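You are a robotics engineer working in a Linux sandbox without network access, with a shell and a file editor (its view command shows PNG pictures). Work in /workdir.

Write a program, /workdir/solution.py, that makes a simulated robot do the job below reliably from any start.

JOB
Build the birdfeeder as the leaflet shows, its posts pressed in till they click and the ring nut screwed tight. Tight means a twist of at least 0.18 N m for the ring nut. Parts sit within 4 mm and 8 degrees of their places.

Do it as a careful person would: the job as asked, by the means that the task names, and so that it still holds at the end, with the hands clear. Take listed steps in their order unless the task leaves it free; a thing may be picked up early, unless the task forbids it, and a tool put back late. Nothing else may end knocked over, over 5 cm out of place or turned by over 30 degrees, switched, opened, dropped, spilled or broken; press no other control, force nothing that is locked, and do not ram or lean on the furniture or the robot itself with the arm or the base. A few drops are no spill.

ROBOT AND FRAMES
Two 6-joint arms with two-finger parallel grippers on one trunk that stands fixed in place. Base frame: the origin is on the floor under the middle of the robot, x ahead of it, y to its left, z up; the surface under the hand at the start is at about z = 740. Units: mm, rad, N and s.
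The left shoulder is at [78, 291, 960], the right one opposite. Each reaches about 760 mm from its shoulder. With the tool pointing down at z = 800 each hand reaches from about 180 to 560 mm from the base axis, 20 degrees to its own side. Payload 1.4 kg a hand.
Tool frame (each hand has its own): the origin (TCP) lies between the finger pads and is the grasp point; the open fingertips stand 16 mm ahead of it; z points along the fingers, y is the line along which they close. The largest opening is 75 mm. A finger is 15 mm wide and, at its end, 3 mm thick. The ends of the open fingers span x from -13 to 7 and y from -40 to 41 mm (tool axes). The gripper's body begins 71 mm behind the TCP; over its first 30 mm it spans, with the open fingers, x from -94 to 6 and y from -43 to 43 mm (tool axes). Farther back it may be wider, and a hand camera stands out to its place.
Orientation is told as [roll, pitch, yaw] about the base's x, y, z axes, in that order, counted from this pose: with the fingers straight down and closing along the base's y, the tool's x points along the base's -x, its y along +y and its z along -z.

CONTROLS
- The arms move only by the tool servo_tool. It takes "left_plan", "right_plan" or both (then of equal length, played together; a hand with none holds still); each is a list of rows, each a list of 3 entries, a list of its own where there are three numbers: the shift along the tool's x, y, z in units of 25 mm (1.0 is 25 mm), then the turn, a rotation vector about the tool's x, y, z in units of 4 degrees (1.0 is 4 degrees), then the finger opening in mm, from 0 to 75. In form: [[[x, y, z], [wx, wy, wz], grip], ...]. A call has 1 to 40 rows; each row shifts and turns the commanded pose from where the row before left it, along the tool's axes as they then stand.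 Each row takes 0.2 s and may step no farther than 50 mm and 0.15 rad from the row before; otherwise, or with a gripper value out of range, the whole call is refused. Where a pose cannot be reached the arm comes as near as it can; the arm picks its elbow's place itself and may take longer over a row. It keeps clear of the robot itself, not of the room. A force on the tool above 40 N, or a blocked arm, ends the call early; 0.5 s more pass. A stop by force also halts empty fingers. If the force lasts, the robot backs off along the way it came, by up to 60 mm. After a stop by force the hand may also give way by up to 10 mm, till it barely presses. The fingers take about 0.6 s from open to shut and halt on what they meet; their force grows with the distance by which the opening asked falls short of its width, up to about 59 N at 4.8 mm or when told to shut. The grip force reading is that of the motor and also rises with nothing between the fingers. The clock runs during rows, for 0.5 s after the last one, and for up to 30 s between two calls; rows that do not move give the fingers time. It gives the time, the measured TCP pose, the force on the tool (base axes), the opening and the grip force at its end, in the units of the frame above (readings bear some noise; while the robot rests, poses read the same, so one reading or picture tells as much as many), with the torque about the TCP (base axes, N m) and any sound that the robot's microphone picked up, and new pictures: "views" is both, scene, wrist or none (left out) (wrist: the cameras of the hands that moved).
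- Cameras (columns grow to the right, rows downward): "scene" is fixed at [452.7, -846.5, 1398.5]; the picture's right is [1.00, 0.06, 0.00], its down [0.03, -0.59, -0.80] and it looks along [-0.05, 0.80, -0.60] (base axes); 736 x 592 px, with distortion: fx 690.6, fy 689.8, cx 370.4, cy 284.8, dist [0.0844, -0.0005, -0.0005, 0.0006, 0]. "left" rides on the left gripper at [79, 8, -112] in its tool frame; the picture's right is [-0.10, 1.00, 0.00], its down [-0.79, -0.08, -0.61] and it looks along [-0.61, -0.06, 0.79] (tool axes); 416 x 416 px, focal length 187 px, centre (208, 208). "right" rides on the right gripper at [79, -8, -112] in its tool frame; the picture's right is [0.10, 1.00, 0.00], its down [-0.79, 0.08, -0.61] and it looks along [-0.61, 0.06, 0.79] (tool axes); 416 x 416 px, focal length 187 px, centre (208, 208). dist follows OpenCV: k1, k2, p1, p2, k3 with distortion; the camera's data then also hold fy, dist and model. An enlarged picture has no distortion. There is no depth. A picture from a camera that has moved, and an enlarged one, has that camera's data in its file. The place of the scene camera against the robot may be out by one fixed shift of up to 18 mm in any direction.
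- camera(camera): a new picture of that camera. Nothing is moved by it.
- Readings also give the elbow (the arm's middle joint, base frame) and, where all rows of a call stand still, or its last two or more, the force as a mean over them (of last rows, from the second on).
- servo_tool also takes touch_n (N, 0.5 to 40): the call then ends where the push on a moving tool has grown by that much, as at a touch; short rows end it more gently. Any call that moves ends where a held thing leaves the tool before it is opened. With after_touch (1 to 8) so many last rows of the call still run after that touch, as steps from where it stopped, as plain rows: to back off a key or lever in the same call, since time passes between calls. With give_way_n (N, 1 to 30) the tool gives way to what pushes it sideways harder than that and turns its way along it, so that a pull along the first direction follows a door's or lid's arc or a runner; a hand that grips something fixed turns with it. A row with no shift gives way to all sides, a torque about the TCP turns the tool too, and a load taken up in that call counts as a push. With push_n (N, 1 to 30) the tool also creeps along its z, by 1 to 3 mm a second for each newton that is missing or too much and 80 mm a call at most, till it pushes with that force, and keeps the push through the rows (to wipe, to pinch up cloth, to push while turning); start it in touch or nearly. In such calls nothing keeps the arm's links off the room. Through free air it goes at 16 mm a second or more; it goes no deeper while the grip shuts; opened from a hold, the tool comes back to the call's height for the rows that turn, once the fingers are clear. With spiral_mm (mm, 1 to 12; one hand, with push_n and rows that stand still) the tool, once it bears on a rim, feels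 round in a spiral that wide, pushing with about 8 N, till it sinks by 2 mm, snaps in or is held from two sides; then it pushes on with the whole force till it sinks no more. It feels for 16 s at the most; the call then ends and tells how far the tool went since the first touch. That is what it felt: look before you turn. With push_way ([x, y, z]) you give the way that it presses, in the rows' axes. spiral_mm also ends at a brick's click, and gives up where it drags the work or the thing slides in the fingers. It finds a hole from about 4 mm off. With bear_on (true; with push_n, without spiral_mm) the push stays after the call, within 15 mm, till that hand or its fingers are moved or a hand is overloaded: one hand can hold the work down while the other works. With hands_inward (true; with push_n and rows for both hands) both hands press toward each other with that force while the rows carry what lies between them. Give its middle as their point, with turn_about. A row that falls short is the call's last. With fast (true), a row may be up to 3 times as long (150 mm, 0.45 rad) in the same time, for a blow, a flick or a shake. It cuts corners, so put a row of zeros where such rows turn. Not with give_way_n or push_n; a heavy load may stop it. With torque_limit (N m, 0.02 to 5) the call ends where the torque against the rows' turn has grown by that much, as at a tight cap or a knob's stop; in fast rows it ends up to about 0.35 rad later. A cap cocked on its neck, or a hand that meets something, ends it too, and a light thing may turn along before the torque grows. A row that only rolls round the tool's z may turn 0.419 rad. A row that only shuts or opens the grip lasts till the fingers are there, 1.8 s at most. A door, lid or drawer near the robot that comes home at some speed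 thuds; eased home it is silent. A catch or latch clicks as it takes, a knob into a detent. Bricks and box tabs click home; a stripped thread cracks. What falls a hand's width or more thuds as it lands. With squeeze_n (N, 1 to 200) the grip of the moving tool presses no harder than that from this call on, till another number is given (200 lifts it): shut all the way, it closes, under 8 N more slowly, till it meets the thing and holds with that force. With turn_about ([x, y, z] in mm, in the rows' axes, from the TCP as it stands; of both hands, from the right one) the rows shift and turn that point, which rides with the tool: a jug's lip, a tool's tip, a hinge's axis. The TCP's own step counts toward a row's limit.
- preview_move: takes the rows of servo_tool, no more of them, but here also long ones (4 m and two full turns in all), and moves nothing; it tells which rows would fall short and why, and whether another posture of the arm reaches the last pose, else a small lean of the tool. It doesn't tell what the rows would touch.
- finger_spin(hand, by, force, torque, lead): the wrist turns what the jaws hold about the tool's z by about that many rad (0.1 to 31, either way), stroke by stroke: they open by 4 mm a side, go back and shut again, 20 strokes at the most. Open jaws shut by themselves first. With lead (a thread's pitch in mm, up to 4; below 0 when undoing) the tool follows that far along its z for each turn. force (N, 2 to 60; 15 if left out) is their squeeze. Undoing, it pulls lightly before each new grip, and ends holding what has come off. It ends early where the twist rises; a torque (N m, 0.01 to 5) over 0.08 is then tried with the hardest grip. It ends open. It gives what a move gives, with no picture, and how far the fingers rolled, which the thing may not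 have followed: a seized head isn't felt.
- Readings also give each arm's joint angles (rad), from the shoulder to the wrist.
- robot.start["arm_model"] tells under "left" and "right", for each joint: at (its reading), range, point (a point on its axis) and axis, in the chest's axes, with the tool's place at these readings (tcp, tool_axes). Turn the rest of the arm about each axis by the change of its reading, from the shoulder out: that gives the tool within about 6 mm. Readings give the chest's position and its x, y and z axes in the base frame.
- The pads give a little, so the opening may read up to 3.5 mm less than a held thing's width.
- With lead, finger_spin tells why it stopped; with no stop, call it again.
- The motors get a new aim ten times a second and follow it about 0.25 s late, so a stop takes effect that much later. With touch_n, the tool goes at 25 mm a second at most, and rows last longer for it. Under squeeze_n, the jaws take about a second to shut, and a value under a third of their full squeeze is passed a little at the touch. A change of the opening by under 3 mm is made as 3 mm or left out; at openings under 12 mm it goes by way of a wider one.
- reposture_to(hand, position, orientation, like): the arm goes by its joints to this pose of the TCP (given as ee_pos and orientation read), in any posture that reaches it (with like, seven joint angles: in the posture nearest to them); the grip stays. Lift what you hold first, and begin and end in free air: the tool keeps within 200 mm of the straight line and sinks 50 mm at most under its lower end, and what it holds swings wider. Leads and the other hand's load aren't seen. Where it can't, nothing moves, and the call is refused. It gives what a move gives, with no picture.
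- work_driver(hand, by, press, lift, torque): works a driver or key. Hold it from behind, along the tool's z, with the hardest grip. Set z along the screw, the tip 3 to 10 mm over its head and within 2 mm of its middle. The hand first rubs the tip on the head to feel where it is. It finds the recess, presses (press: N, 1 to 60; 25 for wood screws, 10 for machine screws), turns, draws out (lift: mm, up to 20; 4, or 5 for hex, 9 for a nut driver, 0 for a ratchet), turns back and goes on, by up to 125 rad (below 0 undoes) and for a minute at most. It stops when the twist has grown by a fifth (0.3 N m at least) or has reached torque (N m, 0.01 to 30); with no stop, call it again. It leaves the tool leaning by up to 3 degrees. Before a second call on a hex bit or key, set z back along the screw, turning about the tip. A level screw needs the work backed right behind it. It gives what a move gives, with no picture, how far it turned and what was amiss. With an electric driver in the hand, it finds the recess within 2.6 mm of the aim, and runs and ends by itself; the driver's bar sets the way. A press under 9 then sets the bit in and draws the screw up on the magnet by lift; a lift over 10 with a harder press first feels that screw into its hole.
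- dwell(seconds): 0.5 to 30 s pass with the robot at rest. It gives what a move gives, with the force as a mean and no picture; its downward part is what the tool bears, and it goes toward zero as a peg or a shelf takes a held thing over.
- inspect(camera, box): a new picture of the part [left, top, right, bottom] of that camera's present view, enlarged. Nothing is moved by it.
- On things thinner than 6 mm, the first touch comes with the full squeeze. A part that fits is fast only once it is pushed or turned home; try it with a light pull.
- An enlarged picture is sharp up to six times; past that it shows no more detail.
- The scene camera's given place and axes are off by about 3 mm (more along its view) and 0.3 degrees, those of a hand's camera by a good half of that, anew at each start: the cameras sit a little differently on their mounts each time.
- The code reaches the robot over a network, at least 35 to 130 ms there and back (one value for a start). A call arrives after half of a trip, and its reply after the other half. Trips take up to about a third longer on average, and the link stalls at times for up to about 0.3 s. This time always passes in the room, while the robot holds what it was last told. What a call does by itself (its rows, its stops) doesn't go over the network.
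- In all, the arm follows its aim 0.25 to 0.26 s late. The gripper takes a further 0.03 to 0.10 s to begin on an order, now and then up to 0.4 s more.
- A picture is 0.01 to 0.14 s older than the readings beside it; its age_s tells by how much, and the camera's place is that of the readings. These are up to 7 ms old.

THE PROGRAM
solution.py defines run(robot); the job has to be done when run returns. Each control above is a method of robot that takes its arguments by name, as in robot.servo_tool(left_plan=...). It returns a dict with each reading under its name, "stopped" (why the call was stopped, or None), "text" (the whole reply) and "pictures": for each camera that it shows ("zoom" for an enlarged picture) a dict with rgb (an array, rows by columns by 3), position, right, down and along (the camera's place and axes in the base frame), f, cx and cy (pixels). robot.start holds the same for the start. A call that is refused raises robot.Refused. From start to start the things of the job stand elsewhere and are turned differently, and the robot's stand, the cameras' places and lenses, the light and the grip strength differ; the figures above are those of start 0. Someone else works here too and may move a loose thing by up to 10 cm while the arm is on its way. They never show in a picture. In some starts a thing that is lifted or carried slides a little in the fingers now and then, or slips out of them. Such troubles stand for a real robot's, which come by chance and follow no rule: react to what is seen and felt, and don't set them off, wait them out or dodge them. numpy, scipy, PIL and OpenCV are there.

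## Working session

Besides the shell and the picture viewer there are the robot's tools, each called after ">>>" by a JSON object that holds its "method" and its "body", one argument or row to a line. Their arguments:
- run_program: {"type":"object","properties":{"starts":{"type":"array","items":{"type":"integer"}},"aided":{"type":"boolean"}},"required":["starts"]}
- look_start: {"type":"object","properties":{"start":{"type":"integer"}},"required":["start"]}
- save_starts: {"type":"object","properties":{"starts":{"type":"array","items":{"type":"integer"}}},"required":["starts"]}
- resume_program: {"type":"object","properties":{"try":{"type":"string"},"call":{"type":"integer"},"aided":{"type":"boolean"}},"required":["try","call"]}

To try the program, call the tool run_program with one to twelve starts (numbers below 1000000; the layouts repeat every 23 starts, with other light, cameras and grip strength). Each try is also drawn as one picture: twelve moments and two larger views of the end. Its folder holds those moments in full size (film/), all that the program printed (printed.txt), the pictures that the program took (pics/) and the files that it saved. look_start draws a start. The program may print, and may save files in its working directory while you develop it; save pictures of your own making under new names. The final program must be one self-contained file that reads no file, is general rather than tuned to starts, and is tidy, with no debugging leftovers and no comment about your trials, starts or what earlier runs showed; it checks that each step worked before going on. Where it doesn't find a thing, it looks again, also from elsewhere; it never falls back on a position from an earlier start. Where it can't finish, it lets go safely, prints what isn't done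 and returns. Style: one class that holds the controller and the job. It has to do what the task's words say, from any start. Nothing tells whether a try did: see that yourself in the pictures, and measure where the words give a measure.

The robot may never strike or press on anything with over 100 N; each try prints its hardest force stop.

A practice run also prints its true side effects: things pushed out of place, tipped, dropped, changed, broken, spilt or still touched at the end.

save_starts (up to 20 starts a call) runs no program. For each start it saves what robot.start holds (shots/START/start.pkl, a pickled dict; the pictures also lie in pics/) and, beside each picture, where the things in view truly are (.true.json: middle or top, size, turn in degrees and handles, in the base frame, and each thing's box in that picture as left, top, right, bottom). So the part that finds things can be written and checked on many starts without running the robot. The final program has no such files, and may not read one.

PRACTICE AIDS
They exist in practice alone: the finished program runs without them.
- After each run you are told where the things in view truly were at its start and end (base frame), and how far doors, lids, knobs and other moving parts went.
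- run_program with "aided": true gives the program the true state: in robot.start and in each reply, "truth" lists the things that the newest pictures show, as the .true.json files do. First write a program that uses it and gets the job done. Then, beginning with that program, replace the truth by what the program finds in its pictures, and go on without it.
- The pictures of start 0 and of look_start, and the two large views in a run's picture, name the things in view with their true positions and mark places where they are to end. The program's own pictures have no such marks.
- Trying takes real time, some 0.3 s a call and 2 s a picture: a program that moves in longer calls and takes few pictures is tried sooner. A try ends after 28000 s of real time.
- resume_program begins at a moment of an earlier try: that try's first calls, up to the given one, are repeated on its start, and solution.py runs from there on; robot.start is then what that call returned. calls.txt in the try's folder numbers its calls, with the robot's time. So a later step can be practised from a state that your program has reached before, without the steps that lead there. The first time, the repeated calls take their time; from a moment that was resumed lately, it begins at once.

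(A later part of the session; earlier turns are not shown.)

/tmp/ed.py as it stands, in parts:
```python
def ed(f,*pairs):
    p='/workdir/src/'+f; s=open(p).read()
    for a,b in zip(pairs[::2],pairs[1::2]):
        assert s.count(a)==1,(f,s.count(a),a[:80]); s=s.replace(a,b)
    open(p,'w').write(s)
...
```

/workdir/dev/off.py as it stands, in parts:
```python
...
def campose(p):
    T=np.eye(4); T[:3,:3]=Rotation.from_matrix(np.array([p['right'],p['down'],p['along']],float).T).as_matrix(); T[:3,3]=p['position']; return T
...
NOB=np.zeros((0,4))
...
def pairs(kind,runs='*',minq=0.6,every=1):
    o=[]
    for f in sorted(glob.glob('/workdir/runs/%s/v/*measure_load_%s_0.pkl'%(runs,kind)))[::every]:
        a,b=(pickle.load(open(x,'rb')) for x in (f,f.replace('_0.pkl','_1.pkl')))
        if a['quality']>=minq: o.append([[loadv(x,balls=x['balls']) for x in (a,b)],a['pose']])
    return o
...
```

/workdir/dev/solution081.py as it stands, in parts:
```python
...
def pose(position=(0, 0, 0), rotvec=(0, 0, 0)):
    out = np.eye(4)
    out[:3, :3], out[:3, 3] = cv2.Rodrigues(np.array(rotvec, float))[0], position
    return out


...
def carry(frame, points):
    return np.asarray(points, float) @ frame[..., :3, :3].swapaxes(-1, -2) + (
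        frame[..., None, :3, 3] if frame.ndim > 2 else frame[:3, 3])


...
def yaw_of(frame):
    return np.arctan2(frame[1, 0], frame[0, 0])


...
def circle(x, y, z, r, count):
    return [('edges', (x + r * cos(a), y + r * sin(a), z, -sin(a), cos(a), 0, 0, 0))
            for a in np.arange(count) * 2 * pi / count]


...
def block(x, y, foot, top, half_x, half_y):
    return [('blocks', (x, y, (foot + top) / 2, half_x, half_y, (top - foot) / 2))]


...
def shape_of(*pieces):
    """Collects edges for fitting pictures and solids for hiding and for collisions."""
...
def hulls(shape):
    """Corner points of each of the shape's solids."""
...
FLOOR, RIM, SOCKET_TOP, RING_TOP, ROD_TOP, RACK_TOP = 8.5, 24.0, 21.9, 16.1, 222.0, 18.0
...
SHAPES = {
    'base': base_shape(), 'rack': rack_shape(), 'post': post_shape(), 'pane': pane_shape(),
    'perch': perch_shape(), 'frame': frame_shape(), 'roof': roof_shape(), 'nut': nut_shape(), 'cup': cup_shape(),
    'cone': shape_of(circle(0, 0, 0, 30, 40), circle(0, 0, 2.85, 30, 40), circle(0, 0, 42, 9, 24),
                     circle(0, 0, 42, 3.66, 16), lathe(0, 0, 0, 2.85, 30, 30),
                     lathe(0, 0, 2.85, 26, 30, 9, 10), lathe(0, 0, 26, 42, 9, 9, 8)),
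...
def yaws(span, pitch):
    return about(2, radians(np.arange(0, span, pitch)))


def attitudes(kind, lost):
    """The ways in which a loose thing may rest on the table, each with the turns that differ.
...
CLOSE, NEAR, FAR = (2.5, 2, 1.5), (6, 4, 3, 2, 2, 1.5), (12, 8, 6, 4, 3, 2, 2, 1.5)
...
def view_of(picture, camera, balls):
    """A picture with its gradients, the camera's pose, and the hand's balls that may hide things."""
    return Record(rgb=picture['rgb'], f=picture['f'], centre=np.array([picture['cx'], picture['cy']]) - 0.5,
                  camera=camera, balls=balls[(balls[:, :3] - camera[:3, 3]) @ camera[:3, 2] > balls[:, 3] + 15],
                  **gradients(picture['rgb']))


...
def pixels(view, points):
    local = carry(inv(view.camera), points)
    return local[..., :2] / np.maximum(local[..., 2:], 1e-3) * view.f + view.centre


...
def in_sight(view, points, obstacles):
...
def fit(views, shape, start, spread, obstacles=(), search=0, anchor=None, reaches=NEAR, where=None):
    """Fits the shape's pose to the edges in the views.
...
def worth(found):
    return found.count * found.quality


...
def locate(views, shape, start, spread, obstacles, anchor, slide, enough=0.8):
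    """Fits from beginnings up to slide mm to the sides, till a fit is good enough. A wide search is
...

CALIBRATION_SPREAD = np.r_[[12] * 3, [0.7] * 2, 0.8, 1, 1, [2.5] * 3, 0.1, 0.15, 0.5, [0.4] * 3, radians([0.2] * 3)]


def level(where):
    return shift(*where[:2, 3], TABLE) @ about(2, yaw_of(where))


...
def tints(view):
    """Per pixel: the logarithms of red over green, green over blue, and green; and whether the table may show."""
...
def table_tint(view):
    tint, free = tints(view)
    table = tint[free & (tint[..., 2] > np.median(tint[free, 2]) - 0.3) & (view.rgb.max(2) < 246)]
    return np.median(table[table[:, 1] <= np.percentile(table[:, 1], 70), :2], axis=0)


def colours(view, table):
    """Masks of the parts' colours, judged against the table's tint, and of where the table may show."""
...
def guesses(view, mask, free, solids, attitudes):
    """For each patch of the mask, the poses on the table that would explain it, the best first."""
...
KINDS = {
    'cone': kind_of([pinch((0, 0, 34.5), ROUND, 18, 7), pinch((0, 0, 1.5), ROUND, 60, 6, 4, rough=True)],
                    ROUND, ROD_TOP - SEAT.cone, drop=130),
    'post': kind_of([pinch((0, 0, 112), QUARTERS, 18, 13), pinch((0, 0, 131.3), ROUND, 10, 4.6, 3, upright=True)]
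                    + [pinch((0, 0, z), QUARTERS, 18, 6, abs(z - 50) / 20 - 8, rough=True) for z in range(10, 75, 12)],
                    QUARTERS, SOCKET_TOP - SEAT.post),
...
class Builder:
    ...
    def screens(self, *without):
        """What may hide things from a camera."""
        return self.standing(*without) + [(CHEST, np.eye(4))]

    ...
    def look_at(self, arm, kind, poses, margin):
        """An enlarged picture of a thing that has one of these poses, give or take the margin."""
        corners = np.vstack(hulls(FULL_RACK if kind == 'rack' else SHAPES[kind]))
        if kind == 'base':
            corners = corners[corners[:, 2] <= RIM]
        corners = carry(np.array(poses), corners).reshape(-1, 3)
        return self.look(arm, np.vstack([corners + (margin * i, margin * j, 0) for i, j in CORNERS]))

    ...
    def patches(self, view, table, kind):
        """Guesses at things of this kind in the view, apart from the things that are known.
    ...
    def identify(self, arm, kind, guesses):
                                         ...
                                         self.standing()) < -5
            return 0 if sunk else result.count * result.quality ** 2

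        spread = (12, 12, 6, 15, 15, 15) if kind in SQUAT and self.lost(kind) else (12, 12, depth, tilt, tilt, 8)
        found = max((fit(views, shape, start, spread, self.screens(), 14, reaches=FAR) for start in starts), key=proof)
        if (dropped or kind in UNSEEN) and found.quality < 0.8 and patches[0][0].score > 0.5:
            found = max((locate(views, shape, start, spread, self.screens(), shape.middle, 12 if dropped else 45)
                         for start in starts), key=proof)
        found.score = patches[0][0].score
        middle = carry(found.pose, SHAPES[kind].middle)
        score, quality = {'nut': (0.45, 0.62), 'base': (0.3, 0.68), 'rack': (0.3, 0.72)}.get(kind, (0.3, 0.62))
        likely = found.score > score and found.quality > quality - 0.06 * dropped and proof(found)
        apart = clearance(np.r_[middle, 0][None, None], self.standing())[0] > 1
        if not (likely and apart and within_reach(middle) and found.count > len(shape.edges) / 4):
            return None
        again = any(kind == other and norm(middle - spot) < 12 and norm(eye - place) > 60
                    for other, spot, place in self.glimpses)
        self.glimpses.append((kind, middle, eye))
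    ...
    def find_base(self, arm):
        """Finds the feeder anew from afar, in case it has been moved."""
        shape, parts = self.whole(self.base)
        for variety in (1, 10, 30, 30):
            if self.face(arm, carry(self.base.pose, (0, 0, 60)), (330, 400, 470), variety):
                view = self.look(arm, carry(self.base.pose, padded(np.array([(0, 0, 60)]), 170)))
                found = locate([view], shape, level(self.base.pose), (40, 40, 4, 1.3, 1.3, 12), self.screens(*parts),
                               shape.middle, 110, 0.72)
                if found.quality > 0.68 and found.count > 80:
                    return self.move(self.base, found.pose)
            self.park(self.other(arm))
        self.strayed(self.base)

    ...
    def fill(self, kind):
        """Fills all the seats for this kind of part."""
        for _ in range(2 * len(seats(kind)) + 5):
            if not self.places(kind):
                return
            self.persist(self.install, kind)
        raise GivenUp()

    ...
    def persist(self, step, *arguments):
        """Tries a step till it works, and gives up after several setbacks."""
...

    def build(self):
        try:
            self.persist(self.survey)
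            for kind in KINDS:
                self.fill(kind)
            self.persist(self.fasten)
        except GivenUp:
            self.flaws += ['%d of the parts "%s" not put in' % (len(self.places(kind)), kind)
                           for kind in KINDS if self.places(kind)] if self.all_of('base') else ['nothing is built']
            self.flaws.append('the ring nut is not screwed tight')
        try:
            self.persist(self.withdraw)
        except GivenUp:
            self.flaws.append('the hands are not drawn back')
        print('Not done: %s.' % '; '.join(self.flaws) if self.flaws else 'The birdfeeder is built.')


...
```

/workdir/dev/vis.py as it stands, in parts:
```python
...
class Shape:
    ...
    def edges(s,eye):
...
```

View /workdir/pics/a.png

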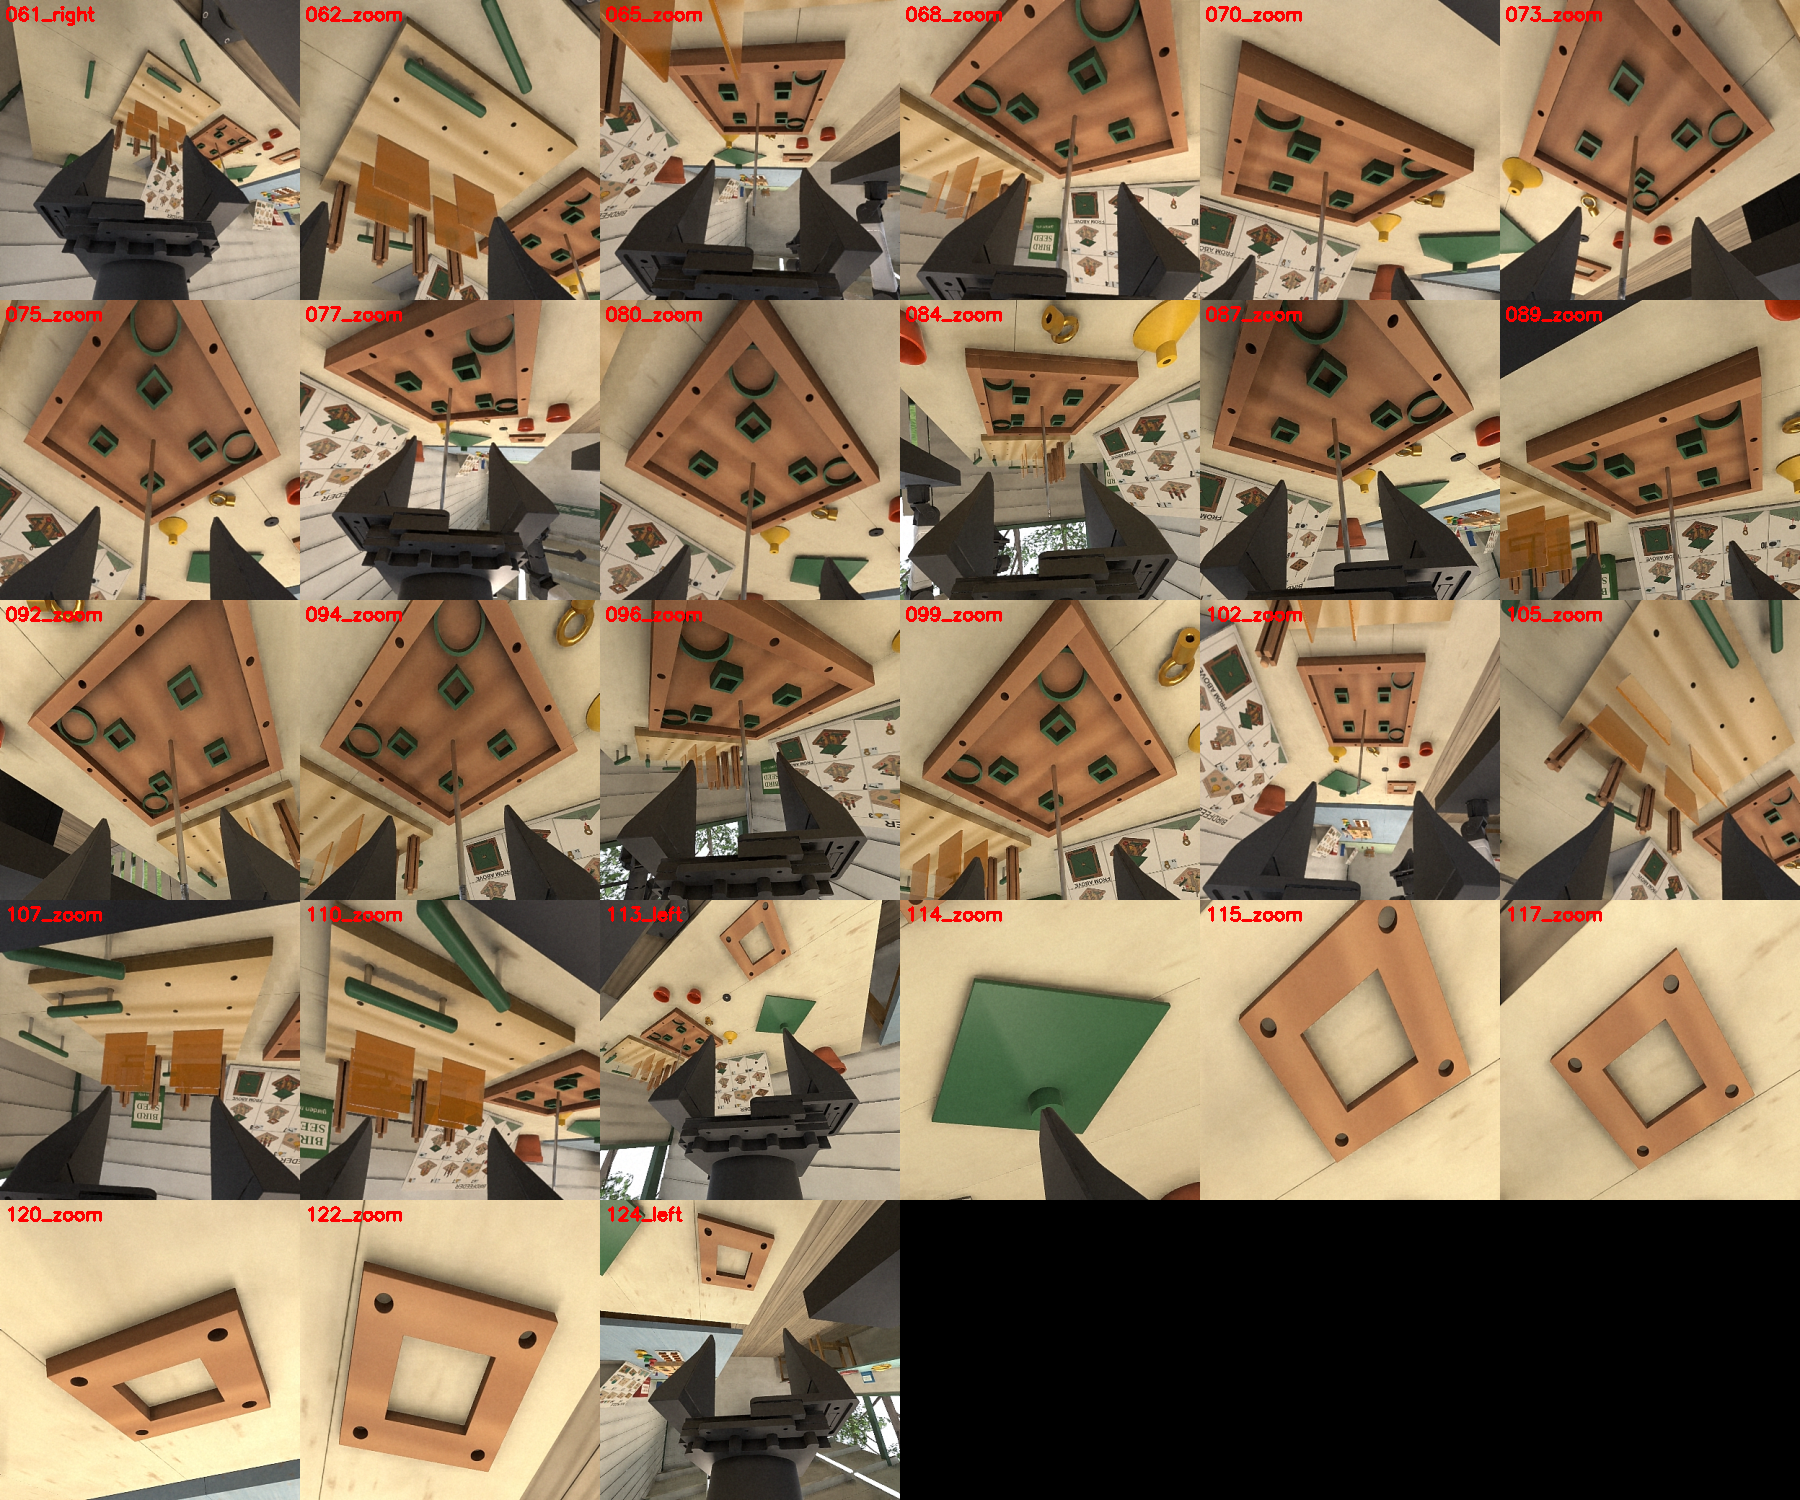

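```bash
cd /workdir; python3 dev/mp.py 082_start135 7 45; cat dev/off.py | head -60; grep -n "RING_TOP\|^FLOOR\|RIM," src/b_models.py | head -5; grep -n -A8 "^def circle" src/b_models.py; grep -n -A14 "^def shape_of" src/b_models.py; sed -n 130,226p src/e_class.py
```

```text
import sys,json,glob,time,pickle
for f in sorted(glob.glob('/workdir/src/[a-d]_*.py')): exec(compile(open(f).read(),f,'exec'))
SIDE={'left':1,'right':-1}
np.set_printoptions(precision=2,suppress=True,linewidth=170)
def truth(k):
    T={}
    for f in sorted(glob.glob(f'/workdir/shots/{k}/pics/*.true.json')):
        for t in json.load(open(f))['things']: T[(t['name'],tuple(t['centre']))]=t
    return from_truth(T.values())
def from_truth(L):
    W=[]
    for t in L:
        kind=t['name'].split()[-1]; x,y,_=t['centre']; a=radians(t['yaw'])
        if kind=='post':
            rack=shift(x,y,TABLE)@about(2,a+pi/2)@shift(0,-105); W.append(('rack',rack))
            for kk in RACK_PLACES: W+=[(kk,rack@p) for p in RACK_PLACES[kk]]
        elif kind!='pane' and kind in SHAPES: W.append((kind,shift(x,y,TABLE)@about(2,a)))
    return W
def ty(T):
    z=T[:3,2]; y=T[:3,1]; yaw=np.arctan2(-y[0],y[1]); return '%d/%d'%(np.degrees(yaw),np.degrees(np.arctan2(z[0]*cos(yaw)+z[1]*sin(yaw),-z[2])))
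def draw(v,items,scale=2,obstacles=()):
    im=cv2.resize(v.rgb[...,::-1],None,fx=scale,fy=scale,interpolation=cv2.INTER_CUBIC)
    for sh,T in items:
        P,uv,n=samples(v,sh,T,obstacles)
        if not len(P): continue
        d,w=nearest_edges(v,uv,n,2)
        for p,dd,ww in zip((uv+0.5)*scale-0.5,d,w):
            cv2.circle(im,tuple(np.round(p*16).astype(int).tolist()),18,(255,255,0) if abs(dd)<1.2 and ww>0.2 else (255,0,255),-1,cv2.LINE_AA,4)
    return im
def campose(p):
    T=np.eye(4); T[:3,:3]=Rotation.from_matrix(np.array([p['right'],p['down'],p['along']],float).T).as_matrix(); T[:3,3]=p['position']; return T
def toolpose(r,h):
    T=np.eye(4); T[:3,:3]=Rotation.from_euler('xyz',r[h+'_orientation']).as_matrix(); T[:3,3]=r[h+'_ee_pos']; return T@about(1,pi)
sys.path.insert(0,'/workdir'); from mont import mont
NOB=np.zeros((0,4))
def start_views(k):
    s=pickle.load(open(f'/workdir/shots/{k}/start.pkl','rb')); out=[]
    for h in SIDE:
        p=s['pictures'][h]; v=view_of(p,campose(p),placed_balls(toolpose(s,h),hand_balls(SIDE[h],75))); v.hand=h; v.mount=inv(toolpose(s,h))@v.camera; v.k=k
        v.truth=json.load(open(f'/workdir/shots/{k}/pics/000_{h}.true.json'))['things']; out.append(v)
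    return out
SHOTS=sorted(int(f.split('/')[-1]) for f in glob.glob('/workdir/shots/*'))
def bundle(fn,par,obs,free=None,iters=3,reach=2.5,spread=(50,50,50,30,30,30),sd=5):
    """obs: list of [views,T]; refines dims and poses"""
    par=dict(par); keys=free or list(par); p0=np.array([par[k] for k in keys],float); T0=[o[1] for o in obs]; Wp=1/np.r_[spread[:3],radians(spread[3:])]
    for it in range(iters):
        sh=fn(**par); data=[]
        for k,(vs,T) in enumerate(obs):
            for v in vs:
                P,uv,n=samples(v,sh,T)
                if len(P)<3: continue
                allp=outline(sh,carry(inv(T),v.camera[:3,3]))[0]; idx=norm(P[:,None]-allp,axis=2).argmin(1)
                d,w=nearest_edges(v,uv,n,reach); data.append((k,v,idx,uv+d[:,None]*n,n,w))
        def res(p,xs):
            s=fn(**{**par,**dict(zip(keys,p))}); out=[]
            for k,v,idx,tg,n,w in data:
                T=nudged(obs[k][1],xs[k],obs[k][1][:3,3]); P=outline(s,carry(inv(T),v.camera[:3,3]))[0][idx]
                out.append(((tg-pixels(v,carry(T,P)))*n).sum(1))
            return np.concatenate(out)
        p=np.array([par[k] for k in keys],float); xs=np.zeros((len(obs),6)); W=np.concatenate([d[5] for d in data]); own=np.concatenate([[d[0]]*len(d[2]) for d in data])
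100:FLOOR, RIM, SOCKET_TOP, RING_TOP, ROD_TOP, RACK_TOP = 8.5, 24.0, 21.9, 16.1, 222.0, 18.0
105:    pieces = [square(0, 0, RIM, 115, 36), square(0, 0, RIM, 99, 30), square(0, 0, 0.8, 115, 12),
106:              risers(0, 0, 0, RIM, 115, 115, 4), block(0, 0, 0, FLOOR, 115, 115),
110:        pieces += [block(107 * k, 0, 0, RIM, 8, 115), block(0, 107 * k, 0, RIM, 115, 8),
111:                   circle(79 * k, -79, RING_TOP, 21.4, 24), circle(79 * k, -79, RING_TOP, 18.4, 24),
14:def circle(x, y, z, r, count):
15-    return [('edges', (x + r * cos(a), y + r * sin(a), z, -sin(a), cos(a), 0, 0, 0))
16-            for a in np.arange(count) * 2 * pi / count]
17-
18-
19-def square(x, y, z, half, count):
20-    return sum((line((x - half, y + k * half, z), (x + half, y + k * half, z), count)
21-                + line((x + k * half, y - half, z), (x + k * half, y + half, z), count)
22-                for k in SIGNS), [])
42:def shape_of(*pieces):
43-    """Collects edges for fitting pictures and solids for hiding and for collisions."""
44-    rows = sum(pieces, [])
45-    shape = Record(**{name: np.array([row for kind, row in rows if kind == name], float).reshape(-1, width)
46-                      for name, width in (('edges', 8), ('flanks', 6), ('blocks', 6), ('lathes', 6))})
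47-    bounds = [(b[:3], b[3:]) for b in shape.blocks]
48-    for x, y, foot, top, r, slope in shape.lathes:
49-        r = max(r, r + slope * (top - foot))
50-        bounds.append((np.array([x, y, (foot + top) / 2]), np.array([r, r, (top - foot) / 2])))
51-    shape.low = np.min([middle - half for middle, half in bounds], 0)
52-    shape.high = np.max([middle + half for middle, half in bounds], 0)
53-    shape.middle = (shape.low + shape.high) / 2
54-    return shape
55-
56-
        return self.whole(self.lost(kind)[0])[0] if self.lost(kind) else FULL_RACK if kind == 'rack' else SHAPES[kind]

    def obstacles(self, arm=None, *without):
        """What the arms must keep clear of; for one arm, the other arm too."""
        shapes = [shape for kind, shape in UNSEEN.items() if not self.all_of(kind)]
        lost = [(SHAPES[thing.kind], thing.pose) for thing in self.things if thing.lost or (thing.holder or thing).lost]
        if arm:
            balls = self.balls(self.other(arm), *without)
            shapes.append(shape_of(*(lathe(x, y, z - r, z + r, r, r) for x, y, z, r in balls)))
        return self.screens(*without) + lost + [(shape, np.eye(4)) for shape in shapes]

    # ------------------------------------------------------------ moving

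    def play(self, arm, aims, pace=48.0, **options):
        """Sends the hand through commanded poses, by at most pace mm a row. Returns whether it was stopped short."""
        poses, arm.parked = [arm.aim], False
        for aim in aims:
            start, step = poses[-1], gap(poses[-1], aim)
            count = int(max(norm(step[:3]) / pace, norm(step[3:]) / 0.14)) + 1
            poses += [nudged(start, step * k / count, start[:3, 3]) for k in range(1, count + 1)]
        for first in range(0, len(poses) - 1, 40):
            part = np.array(poses[first:first + 41])
            rows = [[list(step[:3, 3] / 25), list(turn_of(step) / radians(4)), float(arm.opening)]
                    for step in inv(part[:-1]) @ part[1:]]
            self.note(self.robot.servo_tool(**{arm.name + '_plan': rows}, **options))
            arm.aim = part[-1]
            if self.reading['stopped'] or 'out of reach' in self.reading['text']:
                arm.aim = abreast(part[0], part[-1], arm.read) if "row's line" in self.reading['text'] else arm.read
                return True
        return False

    def glide(self, arm, aim, pace=20.0, **options):
        """Moves the commanded pose straight to aim."""
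        return self.play(arm, [aim], pace, **options)

    def aim_for(self, arm, tool):
        return links(arm.plain, joints_for(arm.model, tool))[3]

    def reach(self, arm, tool, pace=20.0, **options):
        """Moves the hand straight to a true pose."""
        return self.glide(arm, self.aim_for(arm, tool), pace, **options)

    def creep(self, arm, step, rows=3):
        """Moves the commanded joints slowly by a step."""
        start = joints_for(arm.plain, arm.aim)
        return self.play(arm, links(arm.plain, np.linspace(start, start + step, rows + 1)[1:])[3])

    def lack(self, arm, tool):
        return joints_for(arm.model, tool) - self.joints(arm)

    def step(self, arm, tool, rise=0.0, gain=1.0):
        """Moves briskly to a true pose, making up for the arm's lag. The joints stick least if the
        hand is on its way down already, or else rises first."""
        if norm((arm.aim - arm.read)[:3, 3]) > 20:
            raise RuntimeError('the %s hand is held back' % arm.name)
        aim = links(arm.plain, joints_for(arm.plain, arm.aim) + gain * self.lack(arm, tool))[3]
        change = gap(arm.aim, shift(z=rise) @ aim)
        if norm(change[:3]) > 35 or norm(change[3:]) > 0.1:
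            self.glide(arm, shift(z=max(rise, 8)) @ aim, 12)
        if self.play(arm, [shift(z=height) @ aim for height in ((rise, rise, rise / 2, 0) if rise else (0,))]):
            raise RuntimeError('the %s hand met something' % arm.name)

    def travel(self, arm, tool, yielding=False):
        """Takes the hand and its load to a true pose, round whatever is in the way; an empty arm yields to it.
        As the robot takes only shifts, the note of its commanded pose is then drawn a little toward the reading."""
        other, corners = self.other(arm), route(arm.model, self.joints(arm), joints_for(arm.model, tool),
                                                self.carried(arm), self.obstacles(arm), self.random)
        if corners is None and not (yielding or other.parked or other.load):
            self.park(other, True)
            return self.travel(arm, tool)
        if corners is None:
            raise RuntimeError('there is no free way for the %s hand' % arm.name)
        aims = links(arm.plain, np.vstack([np.linspace(a, b, 200) for a, b in zip(corners, corners[1:])]))[3]
        steps = inv(aims[:-1]) @ aims[1:]
        effort = np.maximum(norm(steps[:, :3, 3], axis=1) / 36, norm(turn_of(steps), axis=1) / 0.125)
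        effort = np.r_[0, np.cumsum(effort)]
        to_corner = np.abs(effort[:, None] - np.r_[effort[::200], effort[-1]]).min(1)
        rows = np.r_[0, np.cumsum(np.diff(effort) / np.minimum(0.25 + 0.75 * to_corner[1:], 1))]
        picks = np.searchsorted(rows, np.linspace(0, rows[-1], int(rows[-1]) + 2)[1:]).clip(0, len(aims) - 1)
        slack, arm.free_height = gap(arm.aim, aims[0]), TABLE
        if norm(slack[:3]) > 8 or norm(slack[3:]) > 0.02:
            self.glide(arm, aims[0])
        if self.play(arm, aims[np.r_[picks, -1]]):
            raise RuntimeError('the %s arm was stopped on its way' % arm.name)
        arm.free_height = tool[2, 3]
        if not arm.load:
            arm.aim = nudged(arm.aim, gap(arm.aim, arm.read) / 4, arm.aim[:3, 3])

    def set_fingers(self, arm, opening, squeeze=200):
        arm.opening = opening
        self.play(arm, [arm.aim], squeeze_n=squeeze)

    def park(self, arm, yielding=False):
        if not arm.parked:
            self.travel(arm, parking(arm.side), yielding)
            arm.parked = True
```

View /workdir/pics/a.png

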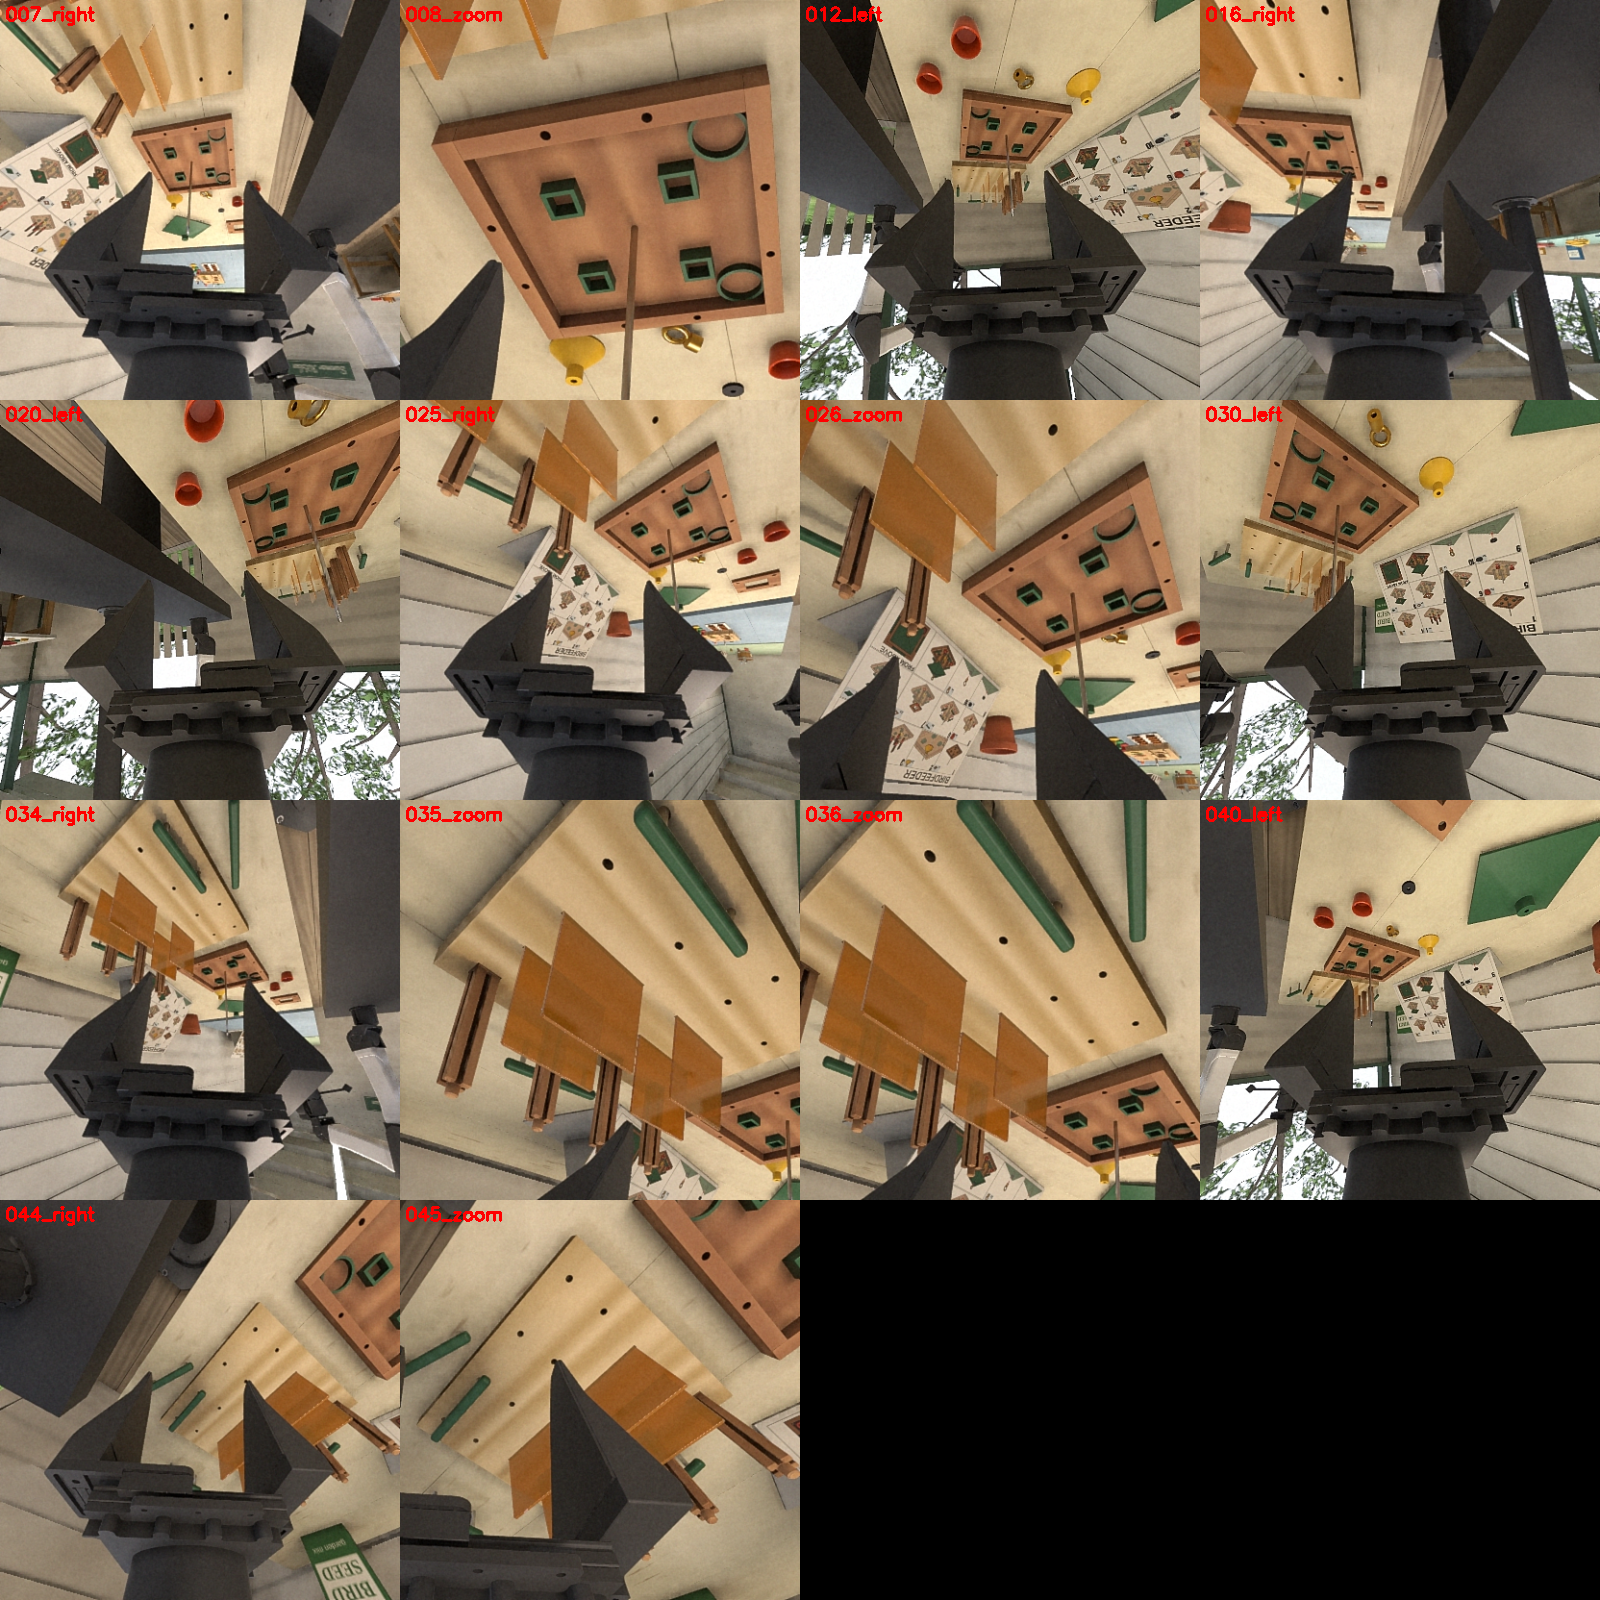

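```bash
cd /workdir; grep -n "QUARTERS" src/*.py | head -3; cat > dev/x_rings.py <<'EOF'
exec(open('/workdir/dev/off.py').read())
from PIL import Image
RINGS = carry(yaws(360, 90), shape_of(circle(79, -79, RING_TOP, 19.9, 24), block(0,0,0,1,1,1)).edges[:, :3])
def ring_votes(view, where, obstacles):
    redness = tints(view)[0][..., 0]
    def at(points):
        x, y = np.int32(pixels(view, points[in_sight(view, points, obstacles)]) + 0.5).T
        return redness[y, x]
    wood = np.median(at(carry(where, carry(yaws(360, 90), np.linspace((-107, 107, RIM + 1), (107, 107, RIM + 1), 12)).reshape(-1, 3))))
    return np.array([np.sign(wood - at(carry(where, ring + (0,0,0.5))) - 0.3).sum() for ring in RINGS]), [np.median(wood - at(carry(where, ring+ (0,0,0.5)))) for ring in RINGS]
def load(f):
    p=json.load(open(f[:-3]+'json')); p['rgb']=np.array(Image.open(f).convert('RGB')); return view_of(p,campose(p),NOB)
def proof(r): return r.count*r.quality**2
if __name__=='__main__':
  import warnings; warnings.simplefilter('ignore')
  for d in sum((sorted(glob.glob('/workdir/runs/%s*'%a)) for a in sys.argv[1:]),[]):
    fs=sorted((f for f in glob.glob(d+'/pics/*.png')),key=lambda f:int(f.split('/')[-1].split('_')[0]))[3:16]
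    n=0
    for f in fs:
        v=load(f)
        if 'zoom' not in f: table=table_tint(v); n+=1; continue
        if not n: continue
        masks,free=colours(v,table); sh=SHAPES['base']
        g=guesses(v,masks['base'],free,hulls(sh),attitudes('base',[]))
        if not g: continue
        R=[fit([v],sh,s,(12,12,10,3,3,8),(),14,reaches=FAR) for s in g[0][0].pose@yaws(360,90)]
        b=max(R,key=proof)
        if b.quality<0.6: continue
        R2=[fit([v],sh,s,(12,12,10,3,3,8),()) for s in b.pose@yaws(360,90)]
        vo,med=ring_votes(v,R2[0].pose,[(sh,R2[0].pose)])
        print(d.split('/')[-1],f.split('/')[-1],'first',[int(proof(r)) for r in R],'again',[int(proof(r)) for r in R2],'votes',vo,np.array(med),'yaw %.0f'%np.degrees(yaw_of(b.pose)),flush=True)
        break
EOF
(timeout 200 python3 dev/x_rings.py 081 > /tmp/r1.txt 2>&1 &) ; timeout 200 python3 dev/x_rings.py 082; sleep 3; cat /tmp/r1.txt
```

```text
src/d_plan.py:33:QUARTERS, HALVES, ACROSS = ROUND[::6], ROUND[::12], ROUND[6::12]
src/d_plan.py:44:    'post': kind_of([pinch((0, 0, 112), QUARTERS, 18, 13), pinch((0, 0, 131.3), ROUND, 10, 4.6, 3, upright=True)]
src/d_plan.py:45:                    + [pinch((0, 0, z), QUARTERS, 18, 6, abs(z - 50) / 20 - 8, rough=True) for z in range(10, 75, 12)],
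082_start134 008_zoom.png first [594, 504, 564, 660] again [658, 589, 502, 564] votes [ 14. -18. -22.  18.] [ 0.48 -0.03 -0.03  0.44] yaw -90
082_start135 026_zoom.png first [450, 403, 228, 263] again [442, 397, 441, 491] votes [-16. -22.   8.  12.] [-0.04 -0.09  0.32  0.36] yaw 1
082_start137 008_zoom.png first [49, 475, 51, 43] again [477, 437, 393, 432] votes [ 14. -20. -14.   6.] [ 0.39 -0.03  0.    0.41] yaw 94
082_start149 008_zoom.png first [594, 511, 572, 661] again [659, 592, 509, 570] votes [ 16. -18. -22.  20.] [ 0.5  -0.02 -0.03  0.48] yaw -90
082_start150 008_zoom.png first [602, 516, 585, 679] again [679, 600, 516, 587] votes [ 14. -18. -22.  12.] [ 0.44 -0.02 -0.04  0.44] yaw -89
082_start153 008_zoom.png first [478, 417, 477, 546] again [544, 477, 416, 480] votes [ 12. -12. -22.  14.] [ 0.44 -0.02 -0.05  0.41] yaw -89
082_start156 008_zoom.png first [398, 420, 465, 443] again [465, 445, 400, 422] votes [ 12. -14. -16.  -4.] [ 0.43 -0.02 -0.02  0.27] yaw -175
082_start162 008_zoom.png first [383, 425, 495, 451] again [495, 451, 385, 425] votes [ 12. -16. -12.  14.] [ 0.49 -0.03  0.28  0.41] yaw -105
082_start163 009_zoom.png first [151, 124, 400, 360] again [404, 360, 404, 450] votes [-22. -16.  -8.  -8.] [-0.05 -0.02  0.22  0.28] yaw 171
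082_start165 008_zoom.png first [492, 431, 482, 547] again [547, 492, 431, 482] votes [ 12. -16. -22.  16.] [ 0.46 -0.01 -0.06  0.43] yaw -84
082_start169 011_zoom.png first [421, 24, 25, 50] again [391, 358, 401, 438] votes [-16. -22.   6.  10.] [-0.04  0.01  0.31  0.36] yaw -11
082_start178 008_zoom.png first [547, 254, 81, 89] again [545, 472, 530, 609] votes [-18. -14.  18.  16.] [-0.02 -0.    0.45  0.49] yaw 1
081_start128 037_zoom.png first [42, 485, 544, 43] again [544, 583, 525, 489] votes [ -6.   6. -14. -22.] [ 0.26  0.39 -0.04 -0.09] yaw -177
081_start129 008_zoom.png first [507, 568, 655, 588] again [655, 588, 507, 568] votes [ 18. -18. -22.  20.] [ 0.49 -0.01 -0.03  0.46] yaw -93
081_start131 008_zoom.png first [596, 504, 569, 668] again [668, 596, 502, 566] votes [ 14. -18. -22.  18.] [ 0.45 -0.02 -0.03  0.46] yaw -91
081_start141 008_zoom.png first [586, 656, 585, 518] again [659, 585, 515, 584] votes [ 18. -18. -18.  22.] [ 0.45 -0.01 -0.01  0.5 ] yaw 176
081_start144 008_zoom.png first [589, 651, 581, 520] again [651, 576, 516, 584] votes [ 16. -20. -16.  18.] [ 0.46 -0.03 -0.    0.54] yaw 95
081_start145 008_zoom.png first [562, 484, 539, 625] again [625, 562, 481, 537] votes [ 14. -18. -22.  22.] [ 0.48 -0.01 -0.03  0.47] yaw -93
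081_start147 008_zoom.png first [509, 576, 646, 574] again [646, 572, 512, 577] votes [ 14. -18. -18.  18.] [ 0.41 -0.01 -0.02  0.47] yaw 177
081_start148 008_zoom.png first [562, 197, 516, 231] again [565, 484, 516, 602] votes [-16. -22.   4.  16.] [-0.02 -0.04  0.36  0.44] yaw -3
081_start155 008_zoom.png first [552, 474, 528, 612] again [609, 550, 472, 526] votes [ 16. -18. -22.  16.] [ 0.51 -0.03 -0.    0.49] yaw -89
081_start159 008_zoom.png first [573, 501, 578, 659] again [659, 575, 501, 578] votes [ 16. -18. -16.  18.] [ 0.52 -0.03 -0.05  0.43] yaw -83
081_start161 008_zoom.png first [590, 503, 561, 654] again [654, 585, 503, 561] votes [ 12. -16. -22.  12.] [ 0.44 -0.03 -0.05  0.39] yaw -92
081_start166 008_zoom.png first [571, 238, 120, 492] again [564, 629, 550, 487] votes [ 16.  20. -20. -14.] [ 0.51  0.42 -0.02  0.01] yaw 4
```

```bash
cd /workdir; python3 - <<'EOF'
exec(open('/workdir/dev/ed.py').read())
print(open('/workdir/dev/ed.py').read())
EOF
python3 - <<'EOF'
def sub(f,*pairs):
    s=open('/workdir/src/'+f).read()
    for a,b in zip(pairs[::2],pairs[1::2]):
        assert s.count(a)==1,(f,a,s.count(a)); s=s.replace(a,b)
    open('/workdir/src/'+f,'w').write(s)
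sub('c_vision.py','''

CALIBRATION_SPREAD =''','''

def best_quarter(views, shape, found, spread, obstacles):
    """A fit of the base, or else that one of its quarter turns which explains the cups' rings better."""
    turns = [fit(views, shape, start, spread, obstacles) for start in found.pose @ yaws(360, 90)]
    best = max(turns, key=worth)
    return best if worth(best) > 1.015 * worth(turns[0]) else found


CALIBRATION_SPREAD =''')
sub('e_class.py','''        found.score = patches[0][0].score
''','''        if kind == 'base':
            found = best_quarter(views, shape, found, spread, self.screens())
        found.score = patches[0][0].score
''','''                if found.quality > 0.68 and found.count > 80:
''','''                if found.quality > 0.68 and found.count > 80:
                    if len(parts) == 1:
                        found = best_quarter([view], shape, found, (3, 3, 1, 0.5, 0.5, 1), self.screens(*parts))
''')
sub('h_main.py','''    def build(self):
        try:
            self.persist(self.survey)
            for kind in KINDS:
                self.fill(kind)
''','''    def assemble(self):
        """Puts the parts in, in the leaflet's order. A part that keeps failing is laid down and taken afresh once."""
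        for kind in KINDS:
            try:
                self.fill(kind)
            except GivenUp:
                if kind == 'pane' or not any(arm.load for arm in self.arms):
                    raise
                self.persist(self.withdraw)
                self.fill(kind)

    def build(self):
        try:
            self.persist(self.survey)
            self.assemble()
''')
EOF
./build.sh; diff solution.py dev/solution081.py; awk 'length>120' solution.py; python3 -c "import solution"
cat > dev/x_rings2.py <<'EOF'
import sys
__name__='x'
exec(open('/workdir/dev/x_rings.py').read())
import warnings; warnings.simplefilter('ignore')
sh=SHAPES['base']
for d in sum((sorted(glob.glob('/workdir/runs/%s*'%a)) for a in sys.argv[1:]),[]):
    fs=sorted((f for f in glob.glob(d+'/pics/*.png')),key=lambda f:int(f.split('/')[-1].split('_')[0]))[3:42]
    table=None; pose=None; out=[]
    for f in fs:
        v=load(f)
        if 'zoom' not in f: table=table_tint(v); continue
        if table is None: continue
        if pose is None:
            masks,free=colours(v,table)
            g=guesses(v,masks['base'],free,hulls(sh),attitudes('base',[]))
            if not g: continue
            b=max((fit([v],sh,s,(12,12,10,3,3,8),(),14,reaches=FAR) for s in g[0][0].pose@yaws(360,90)),key=proof)
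            b=best_quarter([v],sh,b,(12,12,10,3,3,8),())
            if b.quality>0.68: pose=level(b.pose)
            continue
        if not in_sight(v,pose[None,:3,3],()).all(): continue
        b=locate([v],sh,pose,(20,20,20,4,4,4),(),sh.middle,28,0.7)
        if b.quality<0.68: continue
        w=[worth(fit([v],sh,s,(3,3,1,.5,.5,1),())) for s in b.pose@yaws(360,90)]
        out.append(w[0]/max(w[1:]))
    print(d.split('/')[-1],'yaw %.0f'%np.degrees(yaw_of(pose)),'ring places',carry(pose,[(79,-79,0),(-79,-79,0)])[:,:2].round().tolist(),len(out),'min margin %.3f'%min(out,default=9),flush=True)
EOF
(timeout 250 python3 dev/x_rings2.py 081 > /tmp/r1.txt 2>&1 &) ; timeout 250 python3 dev/x_rings2.py 082; sleep 5; cat /tmp/r1.txt
```

```text
def ed(f,*pairs):
    p='/workdir/src/'+f; s=open(p).read()
    for a,b in zip(pairs[::2],pairs[1::2]):
        assert s.count(a)==1,(f,s.count(a),a[:80]); s=s.replace(a,b)
    open(p,'w').write(s)
def between(f,a,b,new):
    p='/workdir/src/'+f; s=open(p).read(); assert s.count(a)==1,(f,a); i=s.index(a); j=s.index(b,i) if b else len(s); open(p,'w').write(s[:i]+new+s[j:])

2422 solution.py
689,695d688
< def best_quarter(views, shape, found, spread, obstacles):
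<     """A fit of the base, or else that one of its quarter turns which explains the cups' rings better."""
<     turns = [fit(views, shape, start, spread, obstacles) for start in found.pose @ yaws(360, 90)]
<     best = max(turns, key=worth)
<     return best if worth(best) > 1.015 * worth(turns[0]) else found
< 
< 
1415,1416d1407
<         if kind == 'base':
<             found = best_quarter(views, shape, found, spread, self.screens())
1561,1562d1551
<                     if len(parts) == 1:
<                         found = best_quarter([view], shape, found, (3, 3, 1, 0.5, 0.5, 1), self.screens(*parts))
2394,2404d2382
<     def assemble(self):
<         """Puts the parts in, in the leaflet's order. A part that keeps failing is laid down and taken afresh once."""
<         for kind in KINDS:
<             try:
<                 self.fill(kind)
<             except GivenUp:
<                 if kind == 'pane' or not any(arm.load for arm in self.arms):
<                     raise
<                 self.persist(self.withdraw)
<                 self.fill(kind)
< 
2408c2386,2387
<             self.assemble()
---
>             for kind in KINDS:
>                 self.fill(kind)
Traceback (most recent call last):
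  File "/workdir/dev/x_rings2.py", line 17, in <module>
    b=max((fit([v],sh,s,(12,12,10,3,3,8),(),14,reaches=FAR) for s in g[0][0].pose@yaws(360,90)),key=proof)
  File "/workdir/dev/x_rings2.py", line 17, in <genexpr>
    b=max((fit([v],sh,s,(12,12,10,3,3,8),(),14,reaches=FAR) for s in g[0][0].pose@yaws(360,90)),key=proof)
           ~~~^^^^^^^^^^^^^^^^^^^^^^^^^^^^^^^^^^^^^^^^^^^^^
  File "/workdir/src/c_vision.py", line 162, in fit
    where = nudged(where, np.linalg.solve(information, pull), pivot)
  File "/workdir/src/a_geom.py", line 57, in nudged
    return pose(pivot + step[:3], step[3:]) @ shift(*-pivot) @ frame
           ~~~~^^^^^^^^^^^^^^^^^^^^^^^^^^^^
TypeError: 'NoneType' object is not callable
Traceback (most recent call last):
  File "/workdir/dev/x_rings2.py", line 17, in <module>
    b=max((fit([v],sh,s,(12,12,10,3,3,8),(),14,reaches=FAR) for s in g[0][0].pose@yaws(360,90)),key=proof)
  File "/workdir/dev/x_rings2.py", line 17, in <genexpr>
    b=max((fit([v],sh,s,(12,12,10,3,3,8),(),14,reaches=FAR) for s in g[0][0].pose@yaws(360,90)),key=proof)
           ~~~^^^^^^^^^^^^^^^^^^^^^^^^^^^^^^^^^^^^^^^^^^^^^
  File "/workdir/src/c_vision.py", line 162, in fit
    where = nudged(where, np.linalg.solve(information, pull), pivot)
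  File "/workdir/src/a_geom.py", line 57, in nudged
    return pose(pivot + step[:3], step[3:]) @ shift(*-pivot) @ frame
           ~~~~^^^^^^^^^^^^^^^^^^^^^^^^^^^^
TypeError: 'NoneType' object is not callable
```

```bash
cd /workdir; sed -i -E 's/([ ;(,])pose\b/\1bp/g' dev/x_rings2.py; (timeout 250 python3 dev/x_rings2.py 081 > /tmp/r1.txt 2>&1 &) ; timeout 250 python3 dev/x_rings2.py 082; sleep 5; cat /tmp/r1.txt
```

```text
082_start134 yaw -90 ring places [[347.0, -83.0], [346.0, 75.0]] 19 min margin 1.009
082_start135 yaw -89 ring places [[357.0, -57.0], [355.0, 101.0]] 19 min margin 1.003
082_start137 yaw 94 ring places [[558.0, 225.0], [569.0, 67.0]] 18 min margin 1.029
082_start149 yaw -90 ring places [[356.0, -69.0], [355.0, 89.0]] 16 min margin 1.034
082_start150 yaw -89 ring places [[367.0, -112.0], [364.0, 46.0]] 17 min margin 0.973
082_start153 yaw -89 ring places [[407.0, 71.0], [404.0, 229.0]] 17 min margin 1.028
082_start156 yaw -175 ring places [[440.0, 150.0], [597.0, 165.0]] 14 min margin 1.029
082_start162 yaw -105 ring places [[420.0, 20.0], [461.0, 172.0]] 17 min margin 1.015
082_start163 yaw 81 ring places [[545.0, 208.0], [519.0, 52.0]] 16 min margin 1.017
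082_start165 yaw -84 ring places [[384.0, 51.0], [368.0, 208.0]] 17 min margin 0.996
082_start169 yaw -101 ring places [[384.0, -31.0], [413.0, 124.0]] 11 min margin 1.010
082_start178 yaw -89 ring places [[408.0, -72.0], [405.0, 86.0]] 19 min margin 0.969
081_start128 yaw -87 ring places [[339.0, 9.0], [329.0, 167.0]] 16 min margin 1.016
081_start129 yaw -93 ring places [[254.0, -70.0], [262.0, 88.0]] 16 min margin 1.012
081_start131 yaw -91 ring places [[359.0, -126.0], [361.0, 32.0]] 17 min margin 0.998
081_start141 yaw 176 ring places [[363.0, 93.0], [520.0, 82.0]] 19 min margin 1.010
081_start144 yaw 95 ring places [[547.0, 82.0], [560.0, -75.0]] 18 min margin 1.023
081_start145 yaw -93 ring places [[275.0, -40.0], [283.0, 118.0]] 17 min margin 1.038
081_start147 yaw 177 ring places [[329.0, 29.0], [487.0, 20.0]] 0 min margin 9.000
081_start148 yaw -93 ring places [[292.0, -13.0], [301.0, 145.0]] 18 min margin 1.000
081_start155 yaw -89 ring places [[410.0, -71.0], [407.0, 87.0]] 20 min margin 0.988
081_start159 yaw -83 ring places [[400.0, -155.0], [380.0, 2.0]] 17 min margin 1.011
081_start161 yaw -92 ring places [[356.0, 19.0], [362.0, 177.0]] 16 min margin 0.994
081_start166 yaw 94 ring places [[504.0, 143.0], [515.0, -14.0]] 19 min margin 1.006
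```

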